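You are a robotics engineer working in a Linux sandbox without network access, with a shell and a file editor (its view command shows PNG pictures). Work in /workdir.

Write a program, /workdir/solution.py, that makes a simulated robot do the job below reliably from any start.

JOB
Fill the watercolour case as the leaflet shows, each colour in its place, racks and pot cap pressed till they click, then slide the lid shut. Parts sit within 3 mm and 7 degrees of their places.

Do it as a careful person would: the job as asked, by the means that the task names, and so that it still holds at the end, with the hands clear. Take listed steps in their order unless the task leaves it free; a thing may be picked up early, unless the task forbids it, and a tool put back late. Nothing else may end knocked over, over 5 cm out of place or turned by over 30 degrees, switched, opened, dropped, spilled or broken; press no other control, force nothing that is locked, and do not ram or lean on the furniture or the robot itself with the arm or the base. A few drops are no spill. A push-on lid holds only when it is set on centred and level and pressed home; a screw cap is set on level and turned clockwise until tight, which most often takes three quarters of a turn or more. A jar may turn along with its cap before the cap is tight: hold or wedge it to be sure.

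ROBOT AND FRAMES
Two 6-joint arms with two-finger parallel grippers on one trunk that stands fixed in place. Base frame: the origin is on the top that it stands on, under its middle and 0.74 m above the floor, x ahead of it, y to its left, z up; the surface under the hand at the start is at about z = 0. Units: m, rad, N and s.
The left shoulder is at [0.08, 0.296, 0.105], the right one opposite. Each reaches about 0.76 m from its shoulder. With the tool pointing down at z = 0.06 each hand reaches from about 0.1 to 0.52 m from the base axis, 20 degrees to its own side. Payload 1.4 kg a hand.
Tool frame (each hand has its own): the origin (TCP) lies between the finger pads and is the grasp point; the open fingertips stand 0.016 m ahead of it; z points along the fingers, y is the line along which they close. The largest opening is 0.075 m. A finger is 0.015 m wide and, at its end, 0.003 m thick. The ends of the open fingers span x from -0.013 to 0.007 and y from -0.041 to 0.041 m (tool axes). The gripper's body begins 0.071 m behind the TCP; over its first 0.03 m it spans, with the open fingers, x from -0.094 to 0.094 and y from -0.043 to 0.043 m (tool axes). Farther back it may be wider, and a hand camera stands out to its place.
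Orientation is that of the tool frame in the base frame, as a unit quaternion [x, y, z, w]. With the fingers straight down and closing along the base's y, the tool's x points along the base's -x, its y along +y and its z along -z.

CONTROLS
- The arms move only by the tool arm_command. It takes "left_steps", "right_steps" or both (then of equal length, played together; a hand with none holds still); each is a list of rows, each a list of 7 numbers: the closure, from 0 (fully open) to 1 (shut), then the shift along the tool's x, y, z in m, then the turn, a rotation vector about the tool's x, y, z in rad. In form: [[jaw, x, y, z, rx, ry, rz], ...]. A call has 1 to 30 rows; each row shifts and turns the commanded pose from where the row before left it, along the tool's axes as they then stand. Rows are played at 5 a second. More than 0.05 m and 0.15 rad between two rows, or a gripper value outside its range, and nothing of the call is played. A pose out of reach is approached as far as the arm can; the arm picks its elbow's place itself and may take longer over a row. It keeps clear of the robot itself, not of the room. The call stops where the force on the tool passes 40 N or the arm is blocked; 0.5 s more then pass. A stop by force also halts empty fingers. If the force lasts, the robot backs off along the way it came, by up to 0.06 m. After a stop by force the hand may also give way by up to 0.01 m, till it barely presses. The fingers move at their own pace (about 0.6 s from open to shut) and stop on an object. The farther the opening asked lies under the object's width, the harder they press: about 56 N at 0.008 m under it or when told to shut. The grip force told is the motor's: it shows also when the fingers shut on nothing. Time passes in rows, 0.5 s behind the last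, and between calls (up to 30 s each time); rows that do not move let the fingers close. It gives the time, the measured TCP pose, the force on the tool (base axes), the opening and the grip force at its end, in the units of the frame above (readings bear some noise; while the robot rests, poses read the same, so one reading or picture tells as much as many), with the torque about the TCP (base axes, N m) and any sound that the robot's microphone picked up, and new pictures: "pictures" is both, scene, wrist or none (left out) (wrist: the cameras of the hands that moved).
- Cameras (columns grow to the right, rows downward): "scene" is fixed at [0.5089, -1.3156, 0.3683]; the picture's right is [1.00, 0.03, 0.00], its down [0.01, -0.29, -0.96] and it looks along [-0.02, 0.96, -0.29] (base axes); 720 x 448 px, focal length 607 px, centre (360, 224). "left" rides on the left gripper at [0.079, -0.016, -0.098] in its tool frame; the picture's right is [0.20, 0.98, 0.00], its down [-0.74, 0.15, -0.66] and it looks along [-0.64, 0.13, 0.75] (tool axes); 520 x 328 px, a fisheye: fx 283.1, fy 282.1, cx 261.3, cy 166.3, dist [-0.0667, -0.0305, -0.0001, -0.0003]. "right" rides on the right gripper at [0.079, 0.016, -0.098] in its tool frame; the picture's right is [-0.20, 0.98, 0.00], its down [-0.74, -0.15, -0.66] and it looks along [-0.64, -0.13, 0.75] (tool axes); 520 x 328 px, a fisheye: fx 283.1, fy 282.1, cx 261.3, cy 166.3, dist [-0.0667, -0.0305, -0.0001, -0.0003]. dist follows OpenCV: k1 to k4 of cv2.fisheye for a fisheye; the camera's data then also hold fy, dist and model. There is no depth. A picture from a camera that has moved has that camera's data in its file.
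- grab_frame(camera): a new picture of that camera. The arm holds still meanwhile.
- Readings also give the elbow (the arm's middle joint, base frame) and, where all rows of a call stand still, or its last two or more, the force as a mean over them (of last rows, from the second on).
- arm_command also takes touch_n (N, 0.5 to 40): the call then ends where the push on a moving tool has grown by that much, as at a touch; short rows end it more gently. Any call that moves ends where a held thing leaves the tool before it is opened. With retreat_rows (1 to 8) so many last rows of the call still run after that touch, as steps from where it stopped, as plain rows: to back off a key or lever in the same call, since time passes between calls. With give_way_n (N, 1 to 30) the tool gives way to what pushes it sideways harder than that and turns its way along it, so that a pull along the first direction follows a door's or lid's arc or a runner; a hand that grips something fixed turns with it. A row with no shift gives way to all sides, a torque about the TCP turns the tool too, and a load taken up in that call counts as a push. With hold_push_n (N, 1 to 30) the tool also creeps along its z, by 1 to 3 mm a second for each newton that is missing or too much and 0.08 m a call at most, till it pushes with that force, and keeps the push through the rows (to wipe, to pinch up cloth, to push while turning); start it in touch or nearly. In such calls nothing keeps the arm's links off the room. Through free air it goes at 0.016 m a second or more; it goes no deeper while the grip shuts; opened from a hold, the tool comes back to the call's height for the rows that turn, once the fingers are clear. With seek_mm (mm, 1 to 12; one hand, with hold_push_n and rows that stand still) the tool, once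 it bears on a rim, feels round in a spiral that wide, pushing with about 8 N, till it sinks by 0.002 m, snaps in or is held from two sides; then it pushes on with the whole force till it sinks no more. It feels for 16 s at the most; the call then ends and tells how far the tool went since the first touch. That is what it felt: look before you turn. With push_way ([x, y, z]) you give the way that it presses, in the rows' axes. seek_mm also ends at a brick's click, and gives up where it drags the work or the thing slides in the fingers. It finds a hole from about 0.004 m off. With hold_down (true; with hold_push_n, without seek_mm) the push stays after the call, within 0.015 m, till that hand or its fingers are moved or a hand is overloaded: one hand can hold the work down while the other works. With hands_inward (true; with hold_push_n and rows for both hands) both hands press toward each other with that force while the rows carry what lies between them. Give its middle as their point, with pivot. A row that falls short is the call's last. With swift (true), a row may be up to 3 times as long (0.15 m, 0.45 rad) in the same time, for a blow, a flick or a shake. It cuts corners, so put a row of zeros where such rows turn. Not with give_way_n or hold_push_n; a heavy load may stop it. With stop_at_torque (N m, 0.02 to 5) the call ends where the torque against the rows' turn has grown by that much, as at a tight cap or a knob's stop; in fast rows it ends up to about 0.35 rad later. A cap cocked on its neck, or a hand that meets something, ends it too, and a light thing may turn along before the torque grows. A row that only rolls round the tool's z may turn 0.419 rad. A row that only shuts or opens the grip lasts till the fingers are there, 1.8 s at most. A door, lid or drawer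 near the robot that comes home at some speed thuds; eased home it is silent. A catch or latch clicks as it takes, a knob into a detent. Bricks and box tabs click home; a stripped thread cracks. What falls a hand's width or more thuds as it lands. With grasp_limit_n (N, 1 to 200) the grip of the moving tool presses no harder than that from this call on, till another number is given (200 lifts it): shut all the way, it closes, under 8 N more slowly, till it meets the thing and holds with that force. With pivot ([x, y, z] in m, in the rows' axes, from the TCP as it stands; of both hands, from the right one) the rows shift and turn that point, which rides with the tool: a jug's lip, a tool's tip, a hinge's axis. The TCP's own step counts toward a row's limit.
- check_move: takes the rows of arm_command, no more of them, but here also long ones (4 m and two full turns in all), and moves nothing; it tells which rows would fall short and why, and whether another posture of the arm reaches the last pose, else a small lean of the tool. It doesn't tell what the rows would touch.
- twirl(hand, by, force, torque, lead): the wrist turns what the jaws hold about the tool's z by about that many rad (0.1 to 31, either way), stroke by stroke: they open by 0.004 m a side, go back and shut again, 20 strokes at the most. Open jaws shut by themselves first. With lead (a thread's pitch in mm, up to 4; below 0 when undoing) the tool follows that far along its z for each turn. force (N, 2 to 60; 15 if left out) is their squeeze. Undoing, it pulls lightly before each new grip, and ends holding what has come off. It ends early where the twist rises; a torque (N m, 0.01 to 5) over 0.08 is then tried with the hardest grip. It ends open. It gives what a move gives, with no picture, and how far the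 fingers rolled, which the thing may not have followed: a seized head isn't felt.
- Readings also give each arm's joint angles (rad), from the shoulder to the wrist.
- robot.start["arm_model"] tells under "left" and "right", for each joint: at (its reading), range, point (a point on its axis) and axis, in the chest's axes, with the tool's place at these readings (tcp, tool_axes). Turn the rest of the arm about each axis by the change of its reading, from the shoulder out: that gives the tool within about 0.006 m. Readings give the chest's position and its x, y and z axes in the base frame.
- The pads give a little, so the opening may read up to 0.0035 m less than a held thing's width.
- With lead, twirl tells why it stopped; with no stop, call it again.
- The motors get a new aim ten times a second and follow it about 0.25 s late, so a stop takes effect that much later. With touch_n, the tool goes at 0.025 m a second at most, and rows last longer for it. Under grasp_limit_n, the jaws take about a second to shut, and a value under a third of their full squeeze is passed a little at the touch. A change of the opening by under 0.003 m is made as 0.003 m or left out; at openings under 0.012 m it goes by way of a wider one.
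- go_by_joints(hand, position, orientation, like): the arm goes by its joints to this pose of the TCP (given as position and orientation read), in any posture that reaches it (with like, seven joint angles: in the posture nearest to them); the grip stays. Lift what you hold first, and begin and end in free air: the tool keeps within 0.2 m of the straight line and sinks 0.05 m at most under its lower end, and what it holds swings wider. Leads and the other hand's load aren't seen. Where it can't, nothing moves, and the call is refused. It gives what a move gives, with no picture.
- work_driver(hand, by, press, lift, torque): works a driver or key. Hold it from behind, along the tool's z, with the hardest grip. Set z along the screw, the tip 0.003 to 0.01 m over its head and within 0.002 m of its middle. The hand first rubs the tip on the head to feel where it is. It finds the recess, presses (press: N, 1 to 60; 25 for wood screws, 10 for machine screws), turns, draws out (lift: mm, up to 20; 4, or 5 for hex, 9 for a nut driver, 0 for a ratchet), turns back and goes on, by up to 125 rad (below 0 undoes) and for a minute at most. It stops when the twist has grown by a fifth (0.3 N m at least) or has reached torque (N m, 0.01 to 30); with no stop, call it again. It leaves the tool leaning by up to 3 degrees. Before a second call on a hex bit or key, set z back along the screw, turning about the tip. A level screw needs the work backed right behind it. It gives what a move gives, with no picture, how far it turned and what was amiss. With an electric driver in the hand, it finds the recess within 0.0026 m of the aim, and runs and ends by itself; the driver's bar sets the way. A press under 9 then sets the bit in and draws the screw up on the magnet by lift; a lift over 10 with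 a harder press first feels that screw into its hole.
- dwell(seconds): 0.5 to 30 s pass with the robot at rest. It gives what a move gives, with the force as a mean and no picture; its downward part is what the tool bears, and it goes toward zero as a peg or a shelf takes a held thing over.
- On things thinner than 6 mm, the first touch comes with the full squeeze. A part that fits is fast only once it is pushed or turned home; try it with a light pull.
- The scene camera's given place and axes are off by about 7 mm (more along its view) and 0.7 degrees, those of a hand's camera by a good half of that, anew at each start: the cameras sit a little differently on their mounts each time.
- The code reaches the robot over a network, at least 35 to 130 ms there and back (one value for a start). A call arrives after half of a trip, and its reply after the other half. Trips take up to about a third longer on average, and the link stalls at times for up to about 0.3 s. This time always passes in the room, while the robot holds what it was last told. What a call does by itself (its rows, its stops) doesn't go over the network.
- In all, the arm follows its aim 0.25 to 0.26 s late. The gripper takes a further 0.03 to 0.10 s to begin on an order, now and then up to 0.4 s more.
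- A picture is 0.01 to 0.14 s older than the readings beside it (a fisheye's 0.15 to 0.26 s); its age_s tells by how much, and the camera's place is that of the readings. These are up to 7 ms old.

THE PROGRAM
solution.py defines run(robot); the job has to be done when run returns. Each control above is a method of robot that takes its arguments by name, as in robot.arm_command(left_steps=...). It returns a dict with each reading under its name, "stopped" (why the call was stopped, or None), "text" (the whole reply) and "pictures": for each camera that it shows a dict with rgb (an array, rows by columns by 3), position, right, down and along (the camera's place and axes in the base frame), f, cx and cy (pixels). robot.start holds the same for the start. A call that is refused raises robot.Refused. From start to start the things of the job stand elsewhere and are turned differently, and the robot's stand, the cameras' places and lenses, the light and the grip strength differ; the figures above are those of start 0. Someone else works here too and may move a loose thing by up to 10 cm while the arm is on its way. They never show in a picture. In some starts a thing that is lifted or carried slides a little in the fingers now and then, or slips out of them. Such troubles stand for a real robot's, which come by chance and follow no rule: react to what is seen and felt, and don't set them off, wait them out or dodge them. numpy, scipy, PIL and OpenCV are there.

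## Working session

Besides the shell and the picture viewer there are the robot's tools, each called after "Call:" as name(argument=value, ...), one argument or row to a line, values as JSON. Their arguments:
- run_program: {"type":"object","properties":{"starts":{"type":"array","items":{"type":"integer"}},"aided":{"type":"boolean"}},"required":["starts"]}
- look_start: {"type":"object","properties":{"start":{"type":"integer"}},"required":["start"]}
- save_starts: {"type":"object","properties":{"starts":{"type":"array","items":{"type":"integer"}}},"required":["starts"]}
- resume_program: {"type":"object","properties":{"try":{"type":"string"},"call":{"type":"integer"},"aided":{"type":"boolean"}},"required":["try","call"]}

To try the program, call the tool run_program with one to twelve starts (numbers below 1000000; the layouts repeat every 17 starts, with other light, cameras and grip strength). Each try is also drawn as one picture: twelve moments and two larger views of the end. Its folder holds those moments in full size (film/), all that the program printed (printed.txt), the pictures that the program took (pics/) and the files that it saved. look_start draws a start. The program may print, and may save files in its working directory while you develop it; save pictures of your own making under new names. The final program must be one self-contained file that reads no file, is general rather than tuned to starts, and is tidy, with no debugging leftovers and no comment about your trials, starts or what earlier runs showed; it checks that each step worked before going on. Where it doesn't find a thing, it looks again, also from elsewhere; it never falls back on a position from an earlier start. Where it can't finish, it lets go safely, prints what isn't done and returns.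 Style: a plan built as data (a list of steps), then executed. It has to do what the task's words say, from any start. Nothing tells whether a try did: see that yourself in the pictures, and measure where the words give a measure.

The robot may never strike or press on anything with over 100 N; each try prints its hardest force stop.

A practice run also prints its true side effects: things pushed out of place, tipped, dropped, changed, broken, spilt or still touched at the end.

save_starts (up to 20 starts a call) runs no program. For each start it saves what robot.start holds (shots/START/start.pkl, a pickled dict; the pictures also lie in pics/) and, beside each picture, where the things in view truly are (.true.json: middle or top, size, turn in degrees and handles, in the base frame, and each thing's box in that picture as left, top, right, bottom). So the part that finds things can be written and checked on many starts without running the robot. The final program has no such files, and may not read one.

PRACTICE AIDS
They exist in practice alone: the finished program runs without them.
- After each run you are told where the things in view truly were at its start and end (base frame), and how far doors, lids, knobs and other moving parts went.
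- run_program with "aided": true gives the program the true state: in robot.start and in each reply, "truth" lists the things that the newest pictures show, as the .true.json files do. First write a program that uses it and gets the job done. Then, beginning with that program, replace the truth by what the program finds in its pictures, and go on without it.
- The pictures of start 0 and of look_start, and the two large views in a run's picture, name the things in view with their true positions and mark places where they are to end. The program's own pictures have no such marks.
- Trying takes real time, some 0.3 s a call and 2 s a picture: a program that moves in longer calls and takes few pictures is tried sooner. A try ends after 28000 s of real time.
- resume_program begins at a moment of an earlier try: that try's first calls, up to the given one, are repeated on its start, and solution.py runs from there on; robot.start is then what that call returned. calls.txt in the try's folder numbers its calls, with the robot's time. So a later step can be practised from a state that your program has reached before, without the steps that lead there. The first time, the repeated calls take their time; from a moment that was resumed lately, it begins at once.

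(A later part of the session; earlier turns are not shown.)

View /workdir/pics/a.png

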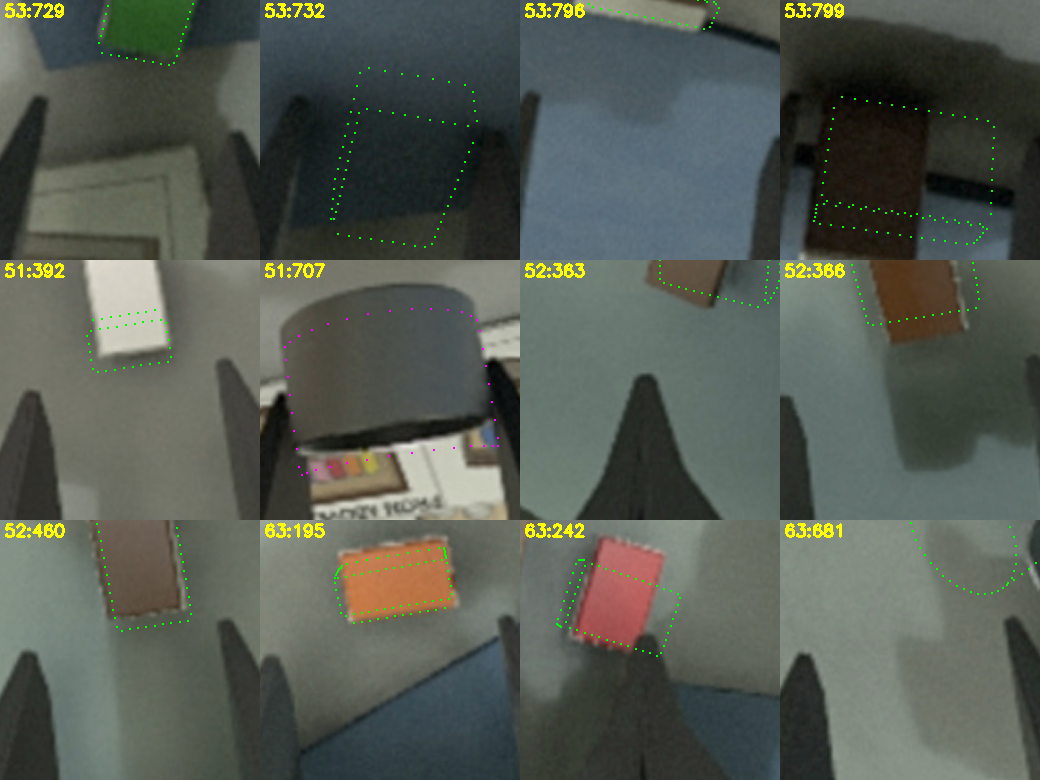

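```bash
cd /workdir
cat > t117.py <<'E'
from dl import *
for a in sys.argv[1:]:
    r,ck=a.split(':');w=loadck(r,ck);room=w.room
    p=[q for q in room.parts if q.colour=='brown'][0]
    print(a,np.round(p.middle,3),'yaw %.0f tilt %.0f'%(yaw_of(p.T)/DEG,tilt_of(p.T)/DEG),p.drags,'rem %.1f'%remoteness(room,w.hands,p.kind,p.T),'covers',room.case.covers(p),np.round(apply(inv(room.case.T),p.middle)/MM))
    d=best_drag(room,w.hands,p,lambda poses:remoteness(room,w.hands,p.kind,poses)+.8*uneven(room,p.kind,poses));print(d and (d.gain,d.way))
    arm=w.hands[0];pt=p.middle+.007*UP;tools=rot_z(heading(pt-arm.root))@SLANTS;tools=pose(pt)@tools@pose(-fingertip(tools));c=tool_costs(room,arm,shift(z=.003)@tools,0,room.boxes([p]));print(np.sort(c)[:5])
E
python3 t117.py 062_start56:t3 062_start52:t4; python3 t111.py 062_start56 t2 t3; python3 t111.py 062_start52 t3 t4; sed -n 140,330p src/b_vision.py
```

```text
062_start56:t3 [ 0.501 -0.352  0.021] yaw 22 tilt 11 0 rem 0.1 covers True [126. -50.  21.]
None
[inf inf inf inf inf]
062_start52:t4 [ 0.26  -0.404  0.019] yaw 29 tilt 9 0 rem 0.0 covers True [-114.   23.   19.]
None
[1.3469 1.6766 1.8892 2.5538 2.6724]
t2 lid(705 -448 14 t0 s0.93) brush(627 -525 18 t0 s0.75) cap(432 -704 6 t1 s0.72) well(509 -491 14 t1 s0.92) well(670 -629 14 t0 s0.84) pot(546 -618 7 t9 s0.72) black(395 -43 13 t1 s0.73) brown(146 -330 7 t0 s0.71) case (365 -362 y25)
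t3 lid(705 -448 14 t0 s0.93) brush(627 -525 18 t0 s0.75) cap(432 -704 6 t1 s0.72) well(509 -491 14 t1 s0.92) well(670 -629 14 t0 s0.84) pot(546 -618 7 t9 s0.72) black(395 -43 13 t1 s0.73) brown(501 -352 21 t11 s0.60) case (366 -360 y25)
t3 lid(727 -533 14 t1 s0.91) brush(605 -547 18 t1 s0.75) cap(503 -663 5 t0 s0.77) well(426 -599 8 t0 s0.87) well(691 -670 8 t3 s0.59) pot(438 -714 11 t1 s0.72) black(324 -152 13 t1 s0.70) brown(183 -386 6 t0 s0.71) case (371 -371 y28)
t4 lid(727 -533 14 t1 s0.91) brush(605 -547 18 t1 s0.75) cap(503 -663 5 t0 s0.77) well(426 -599 8 t0 s0.87) well(691 -670 8 t3 s0.59) pot(438 -714 11 t1 s0.72) black(324 -152 13 t1 s0.70) brown(260 -404 19 t9 s0.57) case (371 -371 y28)
    way = eye - points
    way[np.abs(way) < 1e-9] = 1e-9
    hidden = np.zeros(len(points), bool)
    for low, high in boxes:
        a, b = (MM * (np.array(low) + 0.2) - points) / way, (MM * (np.array(high) - 0.2) - points) / way
        hidden |= np.minimum(np.maximum(a, b).min(1), 1) > np.maximum(np.minimum(a, b).max(1), 0)
    return hidden


def box_corners(low, high):
    return np.array([[x, y, z] for x in (low[0], high[0]) for y in (low[1], high[1]) for z in (low[2], high[2])])


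# The case in mm: x runs to its open end, y to the row of warm colours.
CASE_LENGTH, CASE_WIDTH, CASE_HEIGHT = 128, 75, 51
INNER_LENGTH, INNER_WIDTH, SILL, FLOOR, DECK, DECK_EDGE = 120, 65, 41.6, 13, 18.4, 44
GROOVE = (42.7, 47.2)
POT_SEAT, WELL_SEATS = (83, 27.8), ((64, -30.1), (102, -30.1))
RACK_SEATS = ((-41.7, 26), (-41.7, -26))
CASE_WALLS = [((-CASE_LENGTH, INNER_WIDTH, 0), (CASE_LENGTH, CASE_WIDTH, CASE_HEIGHT)),
              ((-CASE_LENGTH, -CASE_WIDTH, 0), (CASE_LENGTH, -INNER_WIDTH, CASE_HEIGHT)),
              ((-CASE_LENGTH, -CASE_WIDTH, 0), (-INNER_LENGTH, CASE_WIDTH, CASE_HEIGHT)),
              ((INNER_LENGTH, -CASE_WIDTH, 0), (CASE_LENGTH, CASE_WIDTH, SILL)),
              ((-CASE_LENGTH, -CASE_WIDTH, 0), (CASE_LENGTH, CASE_WIDTH, FLOOR)),
              ((DECK_EDGE, -CASE_WIDTH, 0), (CASE_LENGTH, CASE_WIDTH, DECK))]
BOARD_SIZE, BOARD_HEIGHT = (154, 129.5), 6
LEAFLET_WIDTH, LEAFLET_TOP = 211.5, (146, 266)


def case_outline(eye, up=UP):
    wire = silhouette(CASE_LENGTH, CASE_WIDTH, 0, CASE_HEIGHT, eye, WARM, 5)
    sill = (wire[:, 0] > MM * (CASE_LENGTH - 0.1)) & (np.abs(wire[:, 1]) < MM * INNER_WIDTH) & (wire[:, 2] > 0)
    wire[sill, 2] = MM * SILL
    return wire[~behind(wire[:, :3], eye, CASE_WALLS)]


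def case_edges():
    a, b, top, x, y = CASE_LENGTH, CASE_WIDTH, CASE_HEIGHT, INNER_LENGTH, INNER_WIDTH
    lines = [((a, b, top), (-a, b, top)), ((-a, b, top), (-a, -b, top)), ((-a, -b, top), (a, -b, top)),
             ((a, -y, SILL), (a, y, SILL)), ((x, -y, SILL), (x, y, SILL))]
    floor = [((DECK_EDGE, y, FLOOR), (-x, y, FLOOR)), ((-x, y, FLOOR), (-x, -y, FLOOR)),
             ((-x, -y, FLOOR), (DECK_EDGE, -y, FLOOR)), ((DECK_EDGE, -y, DECK), (x, -y, DECK)),
             ((x, -y, DECK), (x, y, DECK)), ((x, y, DECK), (DECK_EDGE, y, DECK))]
    return np.vstack([edge(*line) for line in lines] + [edge(*line, BRIGHT) for line in floor]
                     + [loop(rectangle(a, b, 0), DARK, 6)])


CASE_EDGES = case_edges()
CASE_MOUTH = loop(rectangle(INNER_LENGTH, INNER_WIDTH, CASE_HEIGHT)[::-1], ANY)
CASE_MOUTH = CASE_MOUTH[CASE_MOUTH[:, 0] < MM * (INNER_LENGTH - 0.1)]


def case_wire(eye, up=UP):
    seats = [ring(19.5, DECK, DARK, *POT_SEAT)] + [ring(16.5, DECK, DARK, *seat) for seat in WELL_SEATS]
    mouth = CASE_MOUTH.copy()
    inside = facing(mouth, eye)     # there the groove's lower edge shows better than the rim
    mouth[inside, 2], mouth[inside, 6] = MM * GROOVE[0], DARK
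    wire = np.vstack([CASE_EDGES, mouth] + seats)
    return wire[~behind(wire[:, :3], eye, CASE_WALLS)]


def board_outline(eye, up=UP):
    return silhouette(*BOARD_SIZE, 0, BOARD_HEIGHT, eye, COOL, 6)


def board_wire(eye, up=UP):
    wire = silhouette(*BOARD_SIZE, 0, BOARD_HEIGHT, eye, DARK, 5)
    wire[wire[:, 2] > 0, 6] = ANY
    return wire


def leaflet_corners():
    (back, top), half = LEAFLET_TOP, LEAFLET_WIDTH
    return np.array([[0, half, 0], [0, -half, 0], [back, -half, top], [back, half, top]], float)


def leaflet_wire(eye, up=UP):
    return loop(leaflet_corners(), BRIGHT, 8)


PAN_BODY, PAINT = (10, 15, 10.7), (9.5, 14.5, 13.3)


def pan_wire(eye, up=UP):
    """The paint's outline and the edges of the white body, whichever way up the pan lies."""
    wires, paint_shown = [], eye[2] > MM * PAINT[2] + 0.15 * norm(eye)
    if paint_shown:
        wires.append(silhouette(*PAINT[:2], PAN_BODY[2], PAINT[2], eye, PAINTED, 2.2))
        wires[0][facing(wires[0], eye, 0.25), 6] = ON_WHITE
    half = np.array(PAN_BODY) / (1, 1, 2)
    middle = half * UP
    shown = {(axis, sign): sign * (eye[axis] / MM - middle[axis]) > half[axis] + 0.06 * norm(eye) / MM
             for axis in range(3) for sign in (1, -1)}
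    for (axis, sign), visible in shown.items():
        if not visible or (axis, sign) == (2, 1):
            continue
        normal, u = sign * np.eye(3)[axis], np.eye(3)[(axis + 1) % 3]
        for out in (u, np.cross(normal, u), -u, -np.cross(normal, u)):
            other = (int(np.argmax(np.abs(out))), int(round(out.sum())))
            along, spot = np.cross(normal, out) * half, middle + (normal + out) * half
            if normal @ up > 0.7:
                wires.append(edge(spot - along, spot + along, BRIGHT, 2.2))
                if other == (2, 1) and not paint_shown:
                    spot = (normal + UP) * PAINT
                    wires.append(edge(spot - 0.9 * along, spot + 0.9 * along, ANY, 2.2))
            elif not shown[other] and other != (2, 1):
                wires.append(edge(spot - along, spot + along, ANY, 3))
    return np.vstack(wires)


RACK, CELL, CELL_PITCH, CELL_FLOOR = (61.5, 18.5, 10), (10.6, 15.6), 24, 2


def rack_top():
    cells = [loop(rectangle(*CELL, RACK[2], CELL_PITCH * i)[::-1], BRIGHT, 3.5) for i in range(-2, 3)]
    return np.vstack([loop(rectangle(*RACK), BRIGHT, 3)] + cells)


RACK_TOP = rack_top()


def rack_wire(eye, up=UP):
    return RACK_TOP


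WELL, POT, CAP = (16.2, 17), (18.8, 24), (20.7, 10)
WELL_MOUTH = 13.6


def cylinder_wire(radius, height, eye, top, bottom=ANY):
    """The outline of a cylinder; top and bottom are the looks of its ends when they face the eye."""
    wires = []
    for z, look, sign in ((height, top, 1), (0, bottom, -1)):
        end = ring(radius, z, look, count=44) * (1, 1, 1, sign, sign, 1, 1)
        if sign * (eye[2] - MM * z) < 0.1 * norm(eye):
            end = ring(radius, z, ANY)
            end = end[facing(end, eye)]
        wires.append(end)
    if norm(eye[:2]) > 2.5 * MM * radius:
        for sign in (1, -1):
            angle = np.arctan2(eye[1], eye[0]) + sign * np.arccos(MM * radius / norm(eye[:2]))
            x, y = radius * np.cos(angle), radius * np.sin(angle)
            wires.append(edge((x, y, 0), (x, y, height), ANY, 3.5))
    return np.vstack(wires)


def well_wire(eye, up=UP):
    mouth = ring(WELL_MOUTH, WELL[1], BRIGHT) * (1, 1, 1, -1, -1, -1, 1)
    return np.vstack([cylinder_wire(*WELL, eye, BRIGHT, BRIGHT)] + [mouth] * bool(eye[2] > 0.3 * norm(eye)))


def pot_wire(eye, up=UP):
    return cylinder_wire(*POT, eye, ANY)


def cap_wire(eye, up=UP):
    return cylinder_wire(*CAP, eye, PAINTED, PAINTED)


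BRUSH_RADIUS, BRUSH_BUTT, BRUSH_NECK, BRUSH_FERRULE, BRUSH_TIP = 4.0, -78, 41, 64.5, 79


def brush_wire(eye, up=UP):
    """The outline of the handle, ferrule and hair; the origin lies on the axis, x runs to the tip."""
    side = BRUSH_RADIUS * unit(np.cross(eye, (1, 0, 0)))
    top = BRUSH_RADIUS * unit(eye * (0, 1, 1))
    butt, neck, end, tip = np.outer([BRUSH_BUTT + BRUSH_RADIUS, BRUSH_NECK, BRUSH_FERRULE, BRUSH_TIP - 3], (1, 0, 0))
    away = BRUSH_RADIUS * unit(np.cross(eye - MM * butt, side))
    return np.vstack([edge(butt - side, neck - side, PAINTED), edge(neck + side, butt + side, PAINTED),
                      edge(neck + top - 0.5 * side, neck + top + 0.5 * side, PAINTED, 0.7),
                      edge(butt + away + 0.25 * side, butt + away - 0.25 * side, PAINTED, 0.6),
                      edge(neck - side, end - side), edge(end + side, neck + side),
                      edge(end - side, tip - 0.2 * side, ANY, 2.5), edge(tip + 0.2 * side, end + side, ANY, 2.5)])


LID, LID_BAND, HANDLE = (123.5, 68.5, 3.6), (119.3, 61.2), (21.4, 7, 21)


def lid_wire(eye, up=UP):
    """The clear lid shows by its handle and a white band, which from afar is a mere line."""
    band = [loop(rectangle(*LID_BAND, LID[2]), LINE)]
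    if norm(eye) < 0.22:
        band = [loop(rectangle(*np.add(LID_BAND, 1.65 * side), LID[2])[::side], BRIGHT) for side in (1, -1)]
    return np.vstack(band + [loop(rectangle(*HANDLE), ANY, 2)])


# A finger's outline in mm from its pad: down the outer front edge, over the tip, up the back of the pad.
FINGER_EDGES = np.array([[[7, 21.6, -45], [7, 7.45, -11.1]], [[7, 7.45, -11.1], [7, 2.8, 15]],
                         [[7, 2.5, 16], [7, 0, 16]], [[-13.7, 0, 5], [-39, 0, -33]]])
```

```bash
cd /workdir && wc -l src/*.py && cat src/a_geometry.py
```

```text
   248 src/a_geometry.py
   432 src/b_vision.py
   144 src/c_scene.py
   246 src/d_arm.py
    83 src/e_calibration.py
   161 src/f_parts.py
   209 src/g_room.py
   112 src/h_survey.py
   127 src/i_find.py
   206 src/j_grasps.py
   164 src/j_slides.py
   450 src/k_handler.py
   388 src/l_worker.py
    52 src/m_plan.py
  3022 total
"""Fill the watercolour case as its leaflet shows and slide the lid shut.

The hand cameras do the measuring: wire models of the case and its parts are fitted to the edges
in their pictures, which also calibrates the soft arms. The job is the list PLAN at the end.
Poses are 4 x 4 matrices in the base frame; a part's origin is the middle of its underside.
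"""
from collections import Counter
from contextlib import suppress
from copy import copy
from dataclasses import dataclass, field, replace
from functools import cache

import cv2
import numpy as np
from scipy.linalg import block_diag
from scipy.optimize import linear_sum_assignment
from scipy.sparse import csr_matrix
from scipy.sparse.csgraph import dijkstra
from scipy.spatial.transform import Rotation

MM = 0.001
DEG = np.pi / 180
UP = np.array([0.0, 0.0, 1.0])


class Trouble(Exception):
    """A step did not work out."""


# ---------------------------------------------------------------- poses (most take stacks of them)

def pose(at=(0, 0, 0), turn=None):
    at = np.asarray(at, float)
    T = np.tile(np.eye(4), at.shape[:-1] + (1, 1))
    T[..., :3, 3] = at
    if turn is not None:
        T[..., :3, :3] = turn
    return T


def shift(x=0.0, y=0.0, z=0.0):
    return pose(np.stack(np.broadcast_arrays(x, y, z), -1))


def spin(axis, angle):
    T = np.tile(np.eye(4), np.shape(angle) + (1, 1))
    a, b = (axis + 1) % 3, (axis + 2) % 3
    T[..., a, a] = T[..., b, b] = np.cos(angle)
    T[..., b, a] = np.sin(angle)
    T[..., a, b] = -np.sin(angle)
    return T


def rot_x(angle):
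    return spin(0, angle)


def rot_y(angle):
    return spin(1, angle)


def rot_z(angle):
    return spin(2, angle)


def rot(vector):
    shape = np.shape(vector)
    return pose(np.zeros(shape), Rotation.from_rotvec(np.reshape(vector, (-1, 3))).as_matrix().reshape(*shape, 3))


def flat(x, y, yaw, z=0.0):
    return shift(x, y, z) @ rot_z(yaw)


def inv(T):
    turn = np.swapaxes(T[..., :3, :3], -1, -2)
    return pose(-(turn @ T[..., :3, 3:])[..., 0], turn)


def apply(T, points):
    moved = np.asarray(points) @ np.swapaxes(T[..., :3, :3], -1, -2)
    return moved + (T[..., :3, 3] if np.ndim(points) == 1 else T[..., None, :3, 3])


def rotvec(T):
    return Rotation.from_matrix(T[..., :3, :3]).as_rotvec()


def nudge(T, step):
    """T shifted by step[:3] and turned about its own origin by step[3:], in base axes."""
    return pose(T[:3, 3] + step[:3], rot(step[3:])[:3, :3] @ T[:3, :3])


def between(A, B):
    """The nudge that takes A to B."""
    return np.concatenate([B[..., :3, 3] - A[..., :3, 3], rotvec(B @ inv(A))], -1)


def heading(v):
    return np.arctan2(v[..., 1], v[..., 0])


def yaw_of(T):
    return heading(T[..., 0])


def tilt_of(T):
    return np.arccos(np.clip(T[..., 2, 2], -1, 1))


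def level(T, z=0.0):
    return flat(*T[:2, 3], yaw_of(T), z)


def levelled(T):
    """T turned the short way so that one of its axes stands upright."""
    axis = np.abs(T[2, :3]).argmax()
    way = np.cross(T[:3, axis] * np.sign(T[2, axis]), UP)
    return nudge(T, np.r_[0, 0, 0, unit(way) * np.arcsin(norm(way))])


def wrap(angle, period=2 * np.pi):
    return (angle + period / 2) % period - period / 2


def norm(v):
    return np.sqrt((np.asarray(v) ** 2).sum(-1))


def unit(v):
    return v / (norm(v)[..., None] + 1e-12)


def ramp(value, low, high):
    return np.clip((value - low) / (high - low), 0, 1)


def combinations(*choices):
    """Every combination of the choices, as one flat array for each."""
    return [grid.ravel() for grid in np.meshgrid(*choices, indexing="ij")]


def box_distance(points, low, high):
    """Signed distance of points from an axis-aligned box."""
    d = np.maximum(np.asarray(low) - points, points - np.asarray(high))
    return norm(np.maximum(d, 0)) + np.minimum(d.max(-1), 0)


def ball_gap(balls, others):
    """The least gap between two sets of balls (x, y, z, radius)."""
    apart = norm(balls[..., :, None, :3] - others[..., None, :, :3])
    return (apart - balls[..., :, None, 3] - others[..., None, :, 3]).min((-1, -2))


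def placed(T, balls):
    centres = apply(T, balls[:, :3])
    return np.concatenate([centres, np.broadcast_to(balls[:, 3:], centres.shape[:-1] + (1,))], -1)


DOWN = rot_y(np.pi)


# ---------------------------------------------------------------- arm kinematics
# Joints: base yaw, shoulder, elbow, wrist pitch, wrist yaw, roll; the same signs for both arms.

SHOULDER, UPPER_ARM, FOREARM, WRIST = 0.02, 0.264, (0.245, 0.06), 0.074
TOOL = np.array([0.044, 0.0, 0.1662])
JOINT_LOW = np.array([-2.58, -1.53, 0.25, -1.535, -1.53, -2.055])
JOINT_HIGH = np.array([2.58, 2.05, 3.05, 1.535, 1.53, 2.055])
JOINT_AXES = (2, 1, 1, 1, 0, 2)


def links(root, q):
    """The frames that the six joints turn, and the tool's."""
    q = np.moveaxis(q, -1, 0)
    base = pose(root) @ rot_z(q[0])
    shoulder = base @ shift(SHOULDER) @ rot_y(q[1])
    elbow = shoulder @ shift(z=UPPER_ARM) @ rot_y(q[2] - np.pi / 2)
    pitch = elbow @ shift(FOREARM[0], 0, FOREARM[1]) @ rot_y(q[3] - np.pi / 2)
    centre = pitch @ shift(z=-WRIST) @ rot_x(q[4])
    roll = centre @ rot_z(q[5])
    return base, shoulder, elbow, pitch, centre, roll, roll @ DOWN @ pose(TOOL)


def forward(root, q):
    return links(root, q)[-1]


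def inverse(root, T):
    """Joint angles for a tool pose; not a number where it is too far away."""
    centre = apply(T, -TOOL) - root
    yaw = heading(centre)
    M = rot_z(-yaw) @ T @ DOWN
    pitch = np.arctan2(M[..., 0, 2], M[..., 2, 2])
    r = norm(centre[..., :2]) - SHOULDER + WRIST * np.sin(pitch)
    z = centre[..., 2] + WRIST * np.cos(pitch)
    fore = np.hypot(*FOREARM)
    cosine = (r * r + z * z - UPPER_ARM ** 2 - fore ** 2) / (2 * UPPER_ARM * fore)
    bend = np.where(np.abs(cosine) <= 1, np.arccos(np.clip(cosine, -1, 1)), np.nan)
    shoulder = np.arctan2(r, z) - np.arctan2(fore * np.sin(bend), UPPER_ARM + fore * cosine)
    elbow = bend + np.arctan2(FOREARM[1], FOREARM[0])
    return np.stack([yaw, shoulder, elbow, pitch - shoulder - elbow + np.pi,
                     -np.arcsin(np.clip(M[..., 1, 2], -1, 1)), np.arctan2(M[..., 1, 0], M[..., 1, 1])], -1)


def twists(frames, axes, point):
    """As columns, the nudges of a point that turns about an axis of each frame give."""
    return np.array([[*np.cross(F[:3, axis], point - F[:3, 3]), *F[:3, axis]] for F, axis in zip(frames, axes)]).T


def jacobian(root, q, point):
    return twists(links(root, q), JOINT_AXES, point)


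# The robot as balls (x, y, z, radius). The hand's are in the tool frame, a finger's y from its pad.
FINGER_BALLS = MM * np.array([
    [4.5, 1.3, 14, 2], [-3, 1.3, 14, 2], [4.5, 2, 6, 2.5], [-8, 2, 6, 2.5], [4, 2.5, -2, 3],
    [-11, 2.5, -2, 3], [3, 3.5, -11, 4], [-14, 3.5, -11, 4], [2, 5.5, -21, 6], [-18, 5.5, -21, 6],
    [0, 8, -32, 8], [-22, 8, -32, 8], [-3, 11, -45, 11], [-27, 11, -45, 11],
    [-3, 12, -60, 12], [-45, 11, -50, 11], [-65, 12, -61, 12], [-83, 12, -66, 11]])
BODY_BALLS = MM * np.array(
    [[x, y, -80, 12] for x in (0, -28, -56, -83) for y in (-33, 0, 33)]
    + [[-44, 0, z, 36] for z in (-112, -140, -170)] + [[x, 0, -108, 10] for x in (5, 30, 55)])
CAMERA_BALL = MM * np.array([87, 0, -107, 21])
HAND_OUTLINE = MM * np.array([[0, 0, -20, 55], [-45, 0, -80, 65], [-44, 0, -150, 42], [20, 0, -95, 50], [85, 0, -107, 40]])
UPPER_BALLS = np.array([[0, 0, z, 0.04 if z else 0.048] for z in np.linspace(0, UPPER_ARM, 7)]
                       + [[0, y, UPPER_ARM, 0.04] for y in (-0.03, 0.03)])
FORE_BALLS = np.array([[x, 0, FOREARM[1], 0.038] for x in np.linspace(0.03, FOREARM[0], 6)]
                      + [[FOREARM[0], y, FOREARM[1], 0.038] for y in (-0.03, 0.03)])
MOTOR_BALLS = np.array([[0.035, 0, -WRIST, 0.038], [0.072, 0, -WRIST, 0.04]])
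PILLAR_BALLS = np.array([[0, 0, -0.09, 0.038], [0, 0, -0.06, 0.038]])
MAST_BALLS = np.array([[0, 0, 0.01, 0.056], [0, 0, 0.04, 0.057], [0, 0, 0.08, 0.041]]
                      + [[0.004 - 0.31 * s, 0, 0.07 + 0.95 * s, 0.027] for s in np.arange(0.03, 0.75, 0.035)])
FOOT = MM * np.array([39, 103, 59])     # the box round an arm's foot that the controller keeps the hand out of


def hand_balls(side, gap):
    camera = CAMERA_BALL + (0, -0.018 * side, 0, 0)
    return np.vstack([(FINGER_BALLS + (0, gap / 2, 0, 0)) * (1, s, 1, 1) for s in (1, -1)]
                     + [BODY_BALLS, camera])


def arm_balls(root, q):
    """Balls round the pillar and upper arm, balls round the forearm and wrist, and the tool pose."""
    base, shoulder, elbow, pitch, _, _, tool = links(root, q)
    upper = np.concatenate([placed(base, PILLAR_BALLS), placed(shoulder, UPPER_BALLS)], -2)
    return upper, np.concatenate([placed(elbow, FORE_BALLS), placed(pitch, MOTOR_BALLS)], -2), tool
```

```bash
cd /workdir && cat src/d_arm.py
```

```text
# ---------------------------------------------------------------- one arm

FULL_GAP = 0.075
PAD = np.array([0.00075, 0, 0.0125])    # the point of the pads that takes a part, in the tool frame
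PLAY = 0.001 * np.array([3.5, 1, 0.5, 2.5, 3.5, 2])      # a link trails its motor by this much
STIFFNESS = np.array([80, 80, 80, 10, 10, 10])           # of the motors, in N m per rad
OFFSETS, SAG, MOUNT = slice(0, 6), slice(6, 9), slice(9, 15)
ERROR_DOUBT = np.array([0.03] + [0.05] * 5 + [0.03] * 3 + [0.004] * 3 + [0.012] * 3)


def levers(q):
    """How far out the hand hangs from the shoulder, the elbow and the wrist, in the joints' places."""
    slope = q[..., 1] + q[..., 2] - np.pi / 2
    wrist = -0.13 * np.sin(slope + q[..., 3] - np.pi / 2)
    elbow = wrist + FOREARM[0] * np.cos(slope) + FOREARM[1] * np.sin(slope)
    return np.stack([elbow + UPPER_ARM * np.sin(q[..., 1]), elbow, wrist], -1)


class Arm:
    """An arm with what is known of its errors. Joint angles are the links' true ones unless named motor or aim."""

    def __init__(self, robot, name):
        self.robot, self.name, self.side = robot, name, 1 if name == "left" else -1
        points = robot.start["arm_model"][name]["point"]
        self.root = np.round(robot.start["chest position"], 2) * (1, 1, 0) + (*points[0][:2], robot.start["chest position"][2])
        self.errors = np.zeros(len(ERROR_DOUBT))
        self.motor, self.way = None, np.zeros(6)
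        self.clicks = 0                 # of parts that it heard click home, less those that it heard pop out
        self.read(robot.start)
        self.nominal_mount = inv(forward(self.root, self.motor)) @ View(robot.start["pictures"][name]).T
        self.aim, self.synced = self.motor.copy(), False
        self.rub, self.stops = np.ones(6), np.full(6, 2)    # each joint's friction over the usual, and from how many stops
        self.opening = self.gap
        self.held = self.hold = None    # the part in the fingers, and its pose in the tool frame
        self.grasp = None               # how it was taken
        self.gain = np.ones(3)          # the camera's white balance
        self.probe = View(robot.start["pictures"][name])    # to try out what a picture would show
        self.probe.T = self.mount
        self.probe.blocked |= self.probe.cover([np.vstack(finger_hulls(gap)[:4]) for gap in (0, FULL_GAP)] + finger_hulls(0)[4:], 4)
        self.probe.blocked[:12] = self.probe.blocked[-12:] = True

    def read(self, reply):
        j, s = reply[self.name + "_joint angles"], self.side
        motor = np.array([-s * j[0], j[1], j[3], j[4], s * (j[5] - np.pi / 2), s * j[6]])
        position = forward(self.root, motor)[:3, 3]
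        J = jacobian(self.root, motor, position)[:3]
        motor += J.T @ np.linalg.solve(J @ J.T + 0.02 * np.eye(3), reply[self.name + "_position"] - position)
        if self.motor is not None:
            self.way = np.clip(self.way + (motor - self.motor) / np.maximum(PLAY, 0.002), -1, 1)
        self.motor, self.reply = motor, reply
        self.gap = reply[self.name + "_finger_gap"]
        self.listen(reply)

    def listen(self, reply):
        heard = reply.get("heard") or ""
        self.clicks += heard.count("snap") - heard.count("pop")
        return reply

    def bend(self, q):
        """True minus motor angles, without the play."""
        bend = np.zeros(np.shape(q)) + self.errors[OFFSETS]
        bend[..., 1:4] += self.errors[SAG] * levers(q)
        return bend

    def joints(self, motor, way):
        return motor + self.bend(motor) - PLAY * way

    @property
    def q(self):
        return self.joints(self.motor, self.way)

    @property
    def tool(self):
        return forward(self.root, self.q)

    @property
    def mount(self):
        return nudge(self.nominal_mount, self.errors[MOUNT])

    @property
    def load(self):
        """Balls round what is held, in the tool frame."""
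        return None if self.held is None else placed(self.hold, self.held.kind.balls)

    @property
    def empty(self):
        """Whether the fingers have shut farther than what they took would let them."""
        return self.gap < max(self.grasp.width - 0.005, 0.001)

    def friction(self, q):
        """How far a moving motor trails its aim."""
        shoulder, _, wrist = np.abs(levers(q))
        return 0.001 * self.rub * (7, np.clip(66 * shoulder - 2, 8, 30), 18, 13 + 35 * wrist, 13, 14)

    def strain(self, q, point, force):
        """How far the motors must be aimed past their angles for a point of the tool to exert a force."""
        return jacobian(self.root, q, apply(forward(self.root, q), point))[:3].T @ force / STIFFNESS

    def give(self, way):
        """How far the pads give way to a newton along a way."""
        return self.strain(self.q, PAD, way) ** 2 @ STIFFNESS

    def droop(self, q):
        """How far the weight of the arm and of what it holds takes the motors past their aim."""
        load = 0 if self.held is None else self.strain(q, self.hold[:3, 3], self.held.kind.weight * UP)
        return np.r_[0, levers(q) * (0.014, 0.005, 0.02), 0, 0] - load

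    def lag(self):
        """How far the motors trail their aim, in units of their friction."""
        return (self.aim + self.droop(self.q) - self.motor) / self.friction(self.q)

    def slack(self, q):
        """How far the motors stay from their limits at these angles; -1 where there are none."""
        motor = q - self.bend(q)
        return np.nan_to_num(np.minimum(motor - JOINT_LOW, JOINT_HIGH - motor).min(-1), nan=-1)

    def self_gap(self, q, gap):
        """How clear of the robot itself the hand is for the controller, which goes by the motors' angles."""
        upper, _, tool = arm_balls(self.root, q - self.bend(q))
        hand = placed(tool, hand_balls(self.side, gap))
        foot = (box_distance(hand[..., :3] - self.root * (1, 1, 0), -FOOT, FOOT) - hand[..., 3]).min(-1)
        return np.min([foot, ball_gap(hand, upper[..., 2:, :]), ball_gap(hand, MAST_BALLS[:10])], 0)

    def balls(self):
        upper, fore, tool = arm_balls(self.root, self.q)
        return np.vstack([upper, fore, placed(tool, hand_balls(self.side, self.gap))])

    def outline(self, q):
        """Fewer and larger balls round the arm at some angles."""
        upper, fore, tool = arm_balls(self.root, q)
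        return np.vstack([upper, fore, placed(tool, HAND_OUTLINE)])

    def reach(self, tools):
        """The angles for poses of the tool, which are leant outward about the pads where they are too far away."""
        pads = apply(tools, PAD)
        axes = np.cross(unit((pads - self.root) * (1, 1, 0)), UP)
        q = inverse(self.root, pose(pads) @ rot(np.multiply.outer(np.arange(0, 0.25, 0.005), axes)) @ pose(-pads) @ tools)
        able = (q - self.bend(q))[..., 2] > JOINT_LOW[2] + 0.06
        if not able.any(0).all():
            raise Trouble(f"the {self.name} arm can't reach")
        return np.take_along_axis(q, able.argmax(0)[None, ..., None], 0)[0]

    def sync(self):
        """Tell the controller the motors' aim anew, since steps add up with small errors; failing that, where they stand."""
        for aim in np.clip([self.aim] * self.synced + [self.motor], JOINT_LOW + 0.01, JOINT_HIGH - 0.01):
            T = forward(self.root, aim)
            with suppress(self.robot.Refused):
                self.read(self.robot.go_by_joints(
                    hand=self.name, position=T[:3, 3].tolist(), orientation=Rotation.from_matrix(T[:3, :3]).as_quat().tolist(),
                    like=list(self.reply[self.name + "_joint angles"])))
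                self.aim, self.synced = aim, True
                return
        self.aim, self.synced = self.motor.copy(), False

    def play(self, aims, pace=0.04, still=0, **options):
        """Lead the motors' aim through a list of angles, by at most pace metres a row."""
        path = [self.aim]
        for aim in np.clip(np.reshape(aims, (-1, 6)), JOINT_LOW, JOINT_HIGH):
            poses = forward(self.root, np.linspace(path[-1], aim, 9))
            steps = between(poses[:-1], poses[1:])
            count = 8 * max(norm(steps[:, :3]).max() / pace, norm(steps[:, 3:]).max() / min(0.135, 5 * pace))
            path += list(np.linspace(path[-1], aim, int(count) + 2)[1:])
        path += path[-1:] * still
        for first in range(1, len(path), 30):
            aims = np.array([self.aim] + path[first:first + 30])
            poses = forward(self.root, aims)
            steps = inv(poses[:-1]) @ poses[1:]
            rows = np.c_[np.full(len(steps), np.clip(1 - self.opening / FULL_GAP, 0, 1)), steps[:, :3, 3], rotvec(steps)]
            reply = self.robot.arm_command(**{self.name + "_steps": rows.tolist()}, **options)
            self.read(reply)
            self.aim, short = aims[-1], "out of reach" in reply["text"]
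            if (reply["stopped"] or "leant on" in reply["text"] or np.abs(self.aim - self.motor).max() > 0.35
                    or short and norm(between(poses[-1], forward(self.root, self.motor))[:3]) > 0.03):
                self.aim, self.synced = self.motor.copy(), False
                raise Trouble(f"the {self.name} arm was held up: {reply['stopped'] or 'it fell short'}")
            if short:
                self.sync()

    def follow(self, path, pace=0.04, still=1, forces=(0 * UP,), point=PAD, **options):
        """Lead the links through a list of angles, aiming ahead by the friction, the play and the forces to bear on with."""
        aims, last, play, run = [], self.q, self.way, np.zeros(6)
        lead = np.clip(self.lag(), -0.7, 0.7)
        shares = np.linspace(0, len(forces) - 1, len(path) + 1)[1:]
        for q, force in zip(path, np.transpose([np.interp(shares, range(len(forces)), f) for f in np.transpose(forces)])):
            step = np.where(np.abs(q - last) > 0.002, q - last, 0)
            last, run = last + step, np.where(run * step < 0, 0, run) + step
            lead, play = (np.where(step, np.sign(step), old) for old in (lead, play))
            aims.append(q - self.bend(q - self.bend(q)) + PLAY * play + self.friction(q) * lead - self.droop(q)
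                        + self.strain(q, point, force))
        self.play(aims, pace, still, **options)
        if still and not np.any(forces) and self.tool[2, 3] > 0.07:
            self.stops = self.stops + (np.abs(run) > 0.035)
            self.rub = self.rub * (1 + (np.abs(run) > 0.035) * np.clip(lead * self.lag() - 1, -0.7, 0.7) / self.stops)

    def glide(self, *targets, pace=0.012, **options):
        """Lead the tool along straight lines through poses."""
        poses = [self.tool]
        for T in targets:
            start, step = poses[-1], between(poses[-1], T)
            shares = np.linspace(0, 1, 2 + int(max(norm(step[:3]), 0.15 * norm(step[3:])) / max(0.9 * pace, 0.005)))
            poses += [nudge(start, share * step) for share in shares[1:]]
        self.follow(self.reach(np.array(poses[1:])), pace, **options)

    def miss(self, T):
        """Where the pads are, from where they would be at a pose and in its axes."""
        return apply(inv(T) @ self.tool, PAD) - PAD

    def settle(self, T, allowed):
        """Make up, joint by joint, for what the friction has left of the way to a pose; False if the pads stay too far off."""
        for _ in range(3):
            if np.all(np.abs(self.miss(T)) < allowed):
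                return True
            step = self.reach(T[None])[0] - self.q
            way = np.sign(step) * (np.abs(step) > 0.0015)
            stuck = np.maximum(0.7 - way * self.lag(), 0) * self.friction(self.q) + (1 - way * self.way) * PLAY
            self.play([self.aim + step + way * stuck], 0.012, still=2)
            note("settle", self.miss(T) / MM, np.round(step * 1000), np.round(self.lag(), 1))
        return np.all(np.abs(self.miss(T)) < allowed)

    def push(self, force, point=PAD, **options):
        """Aim the motors so that a point of the tool bears on what it touches with a force."""
        strain = self.strain(self.q, point, force)
        self.play([self.motor - self.droop(self.q) + strain + np.clip(strain, -self.friction(self.q), self.friction(self.q))], **options)

    def grip(self, opening, **options):
        self.opening = opening
        self.play([], still=2, **options)

    def look(self, bodies):
        """A picture, in which the balls bodies stand in the way."""
        view = View(self.listen(self.robot.grab_frame(camera=self.name))["pictures"][self.name])
        view.arm, view.motor, view.way, view.gap, view.bodies = self, self.motor, self.way, self.gap, bodies
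        self.locate(view)
        self.mask(view)
        return view

    def locate(self, view):
        view.tool = forward(self.root, self.joints(view.motor, view.way))
        view.T = view.tool @ self.mount

    def mask(self, view):
        view.balance(self.gain)
        fingers = view.cover([apply(view.tool, hull) for hull in finger_hulls(view.gap)], 3)
        view.blocked = view.off_lens | fingers | view.cover_balls(view.bodies)
```

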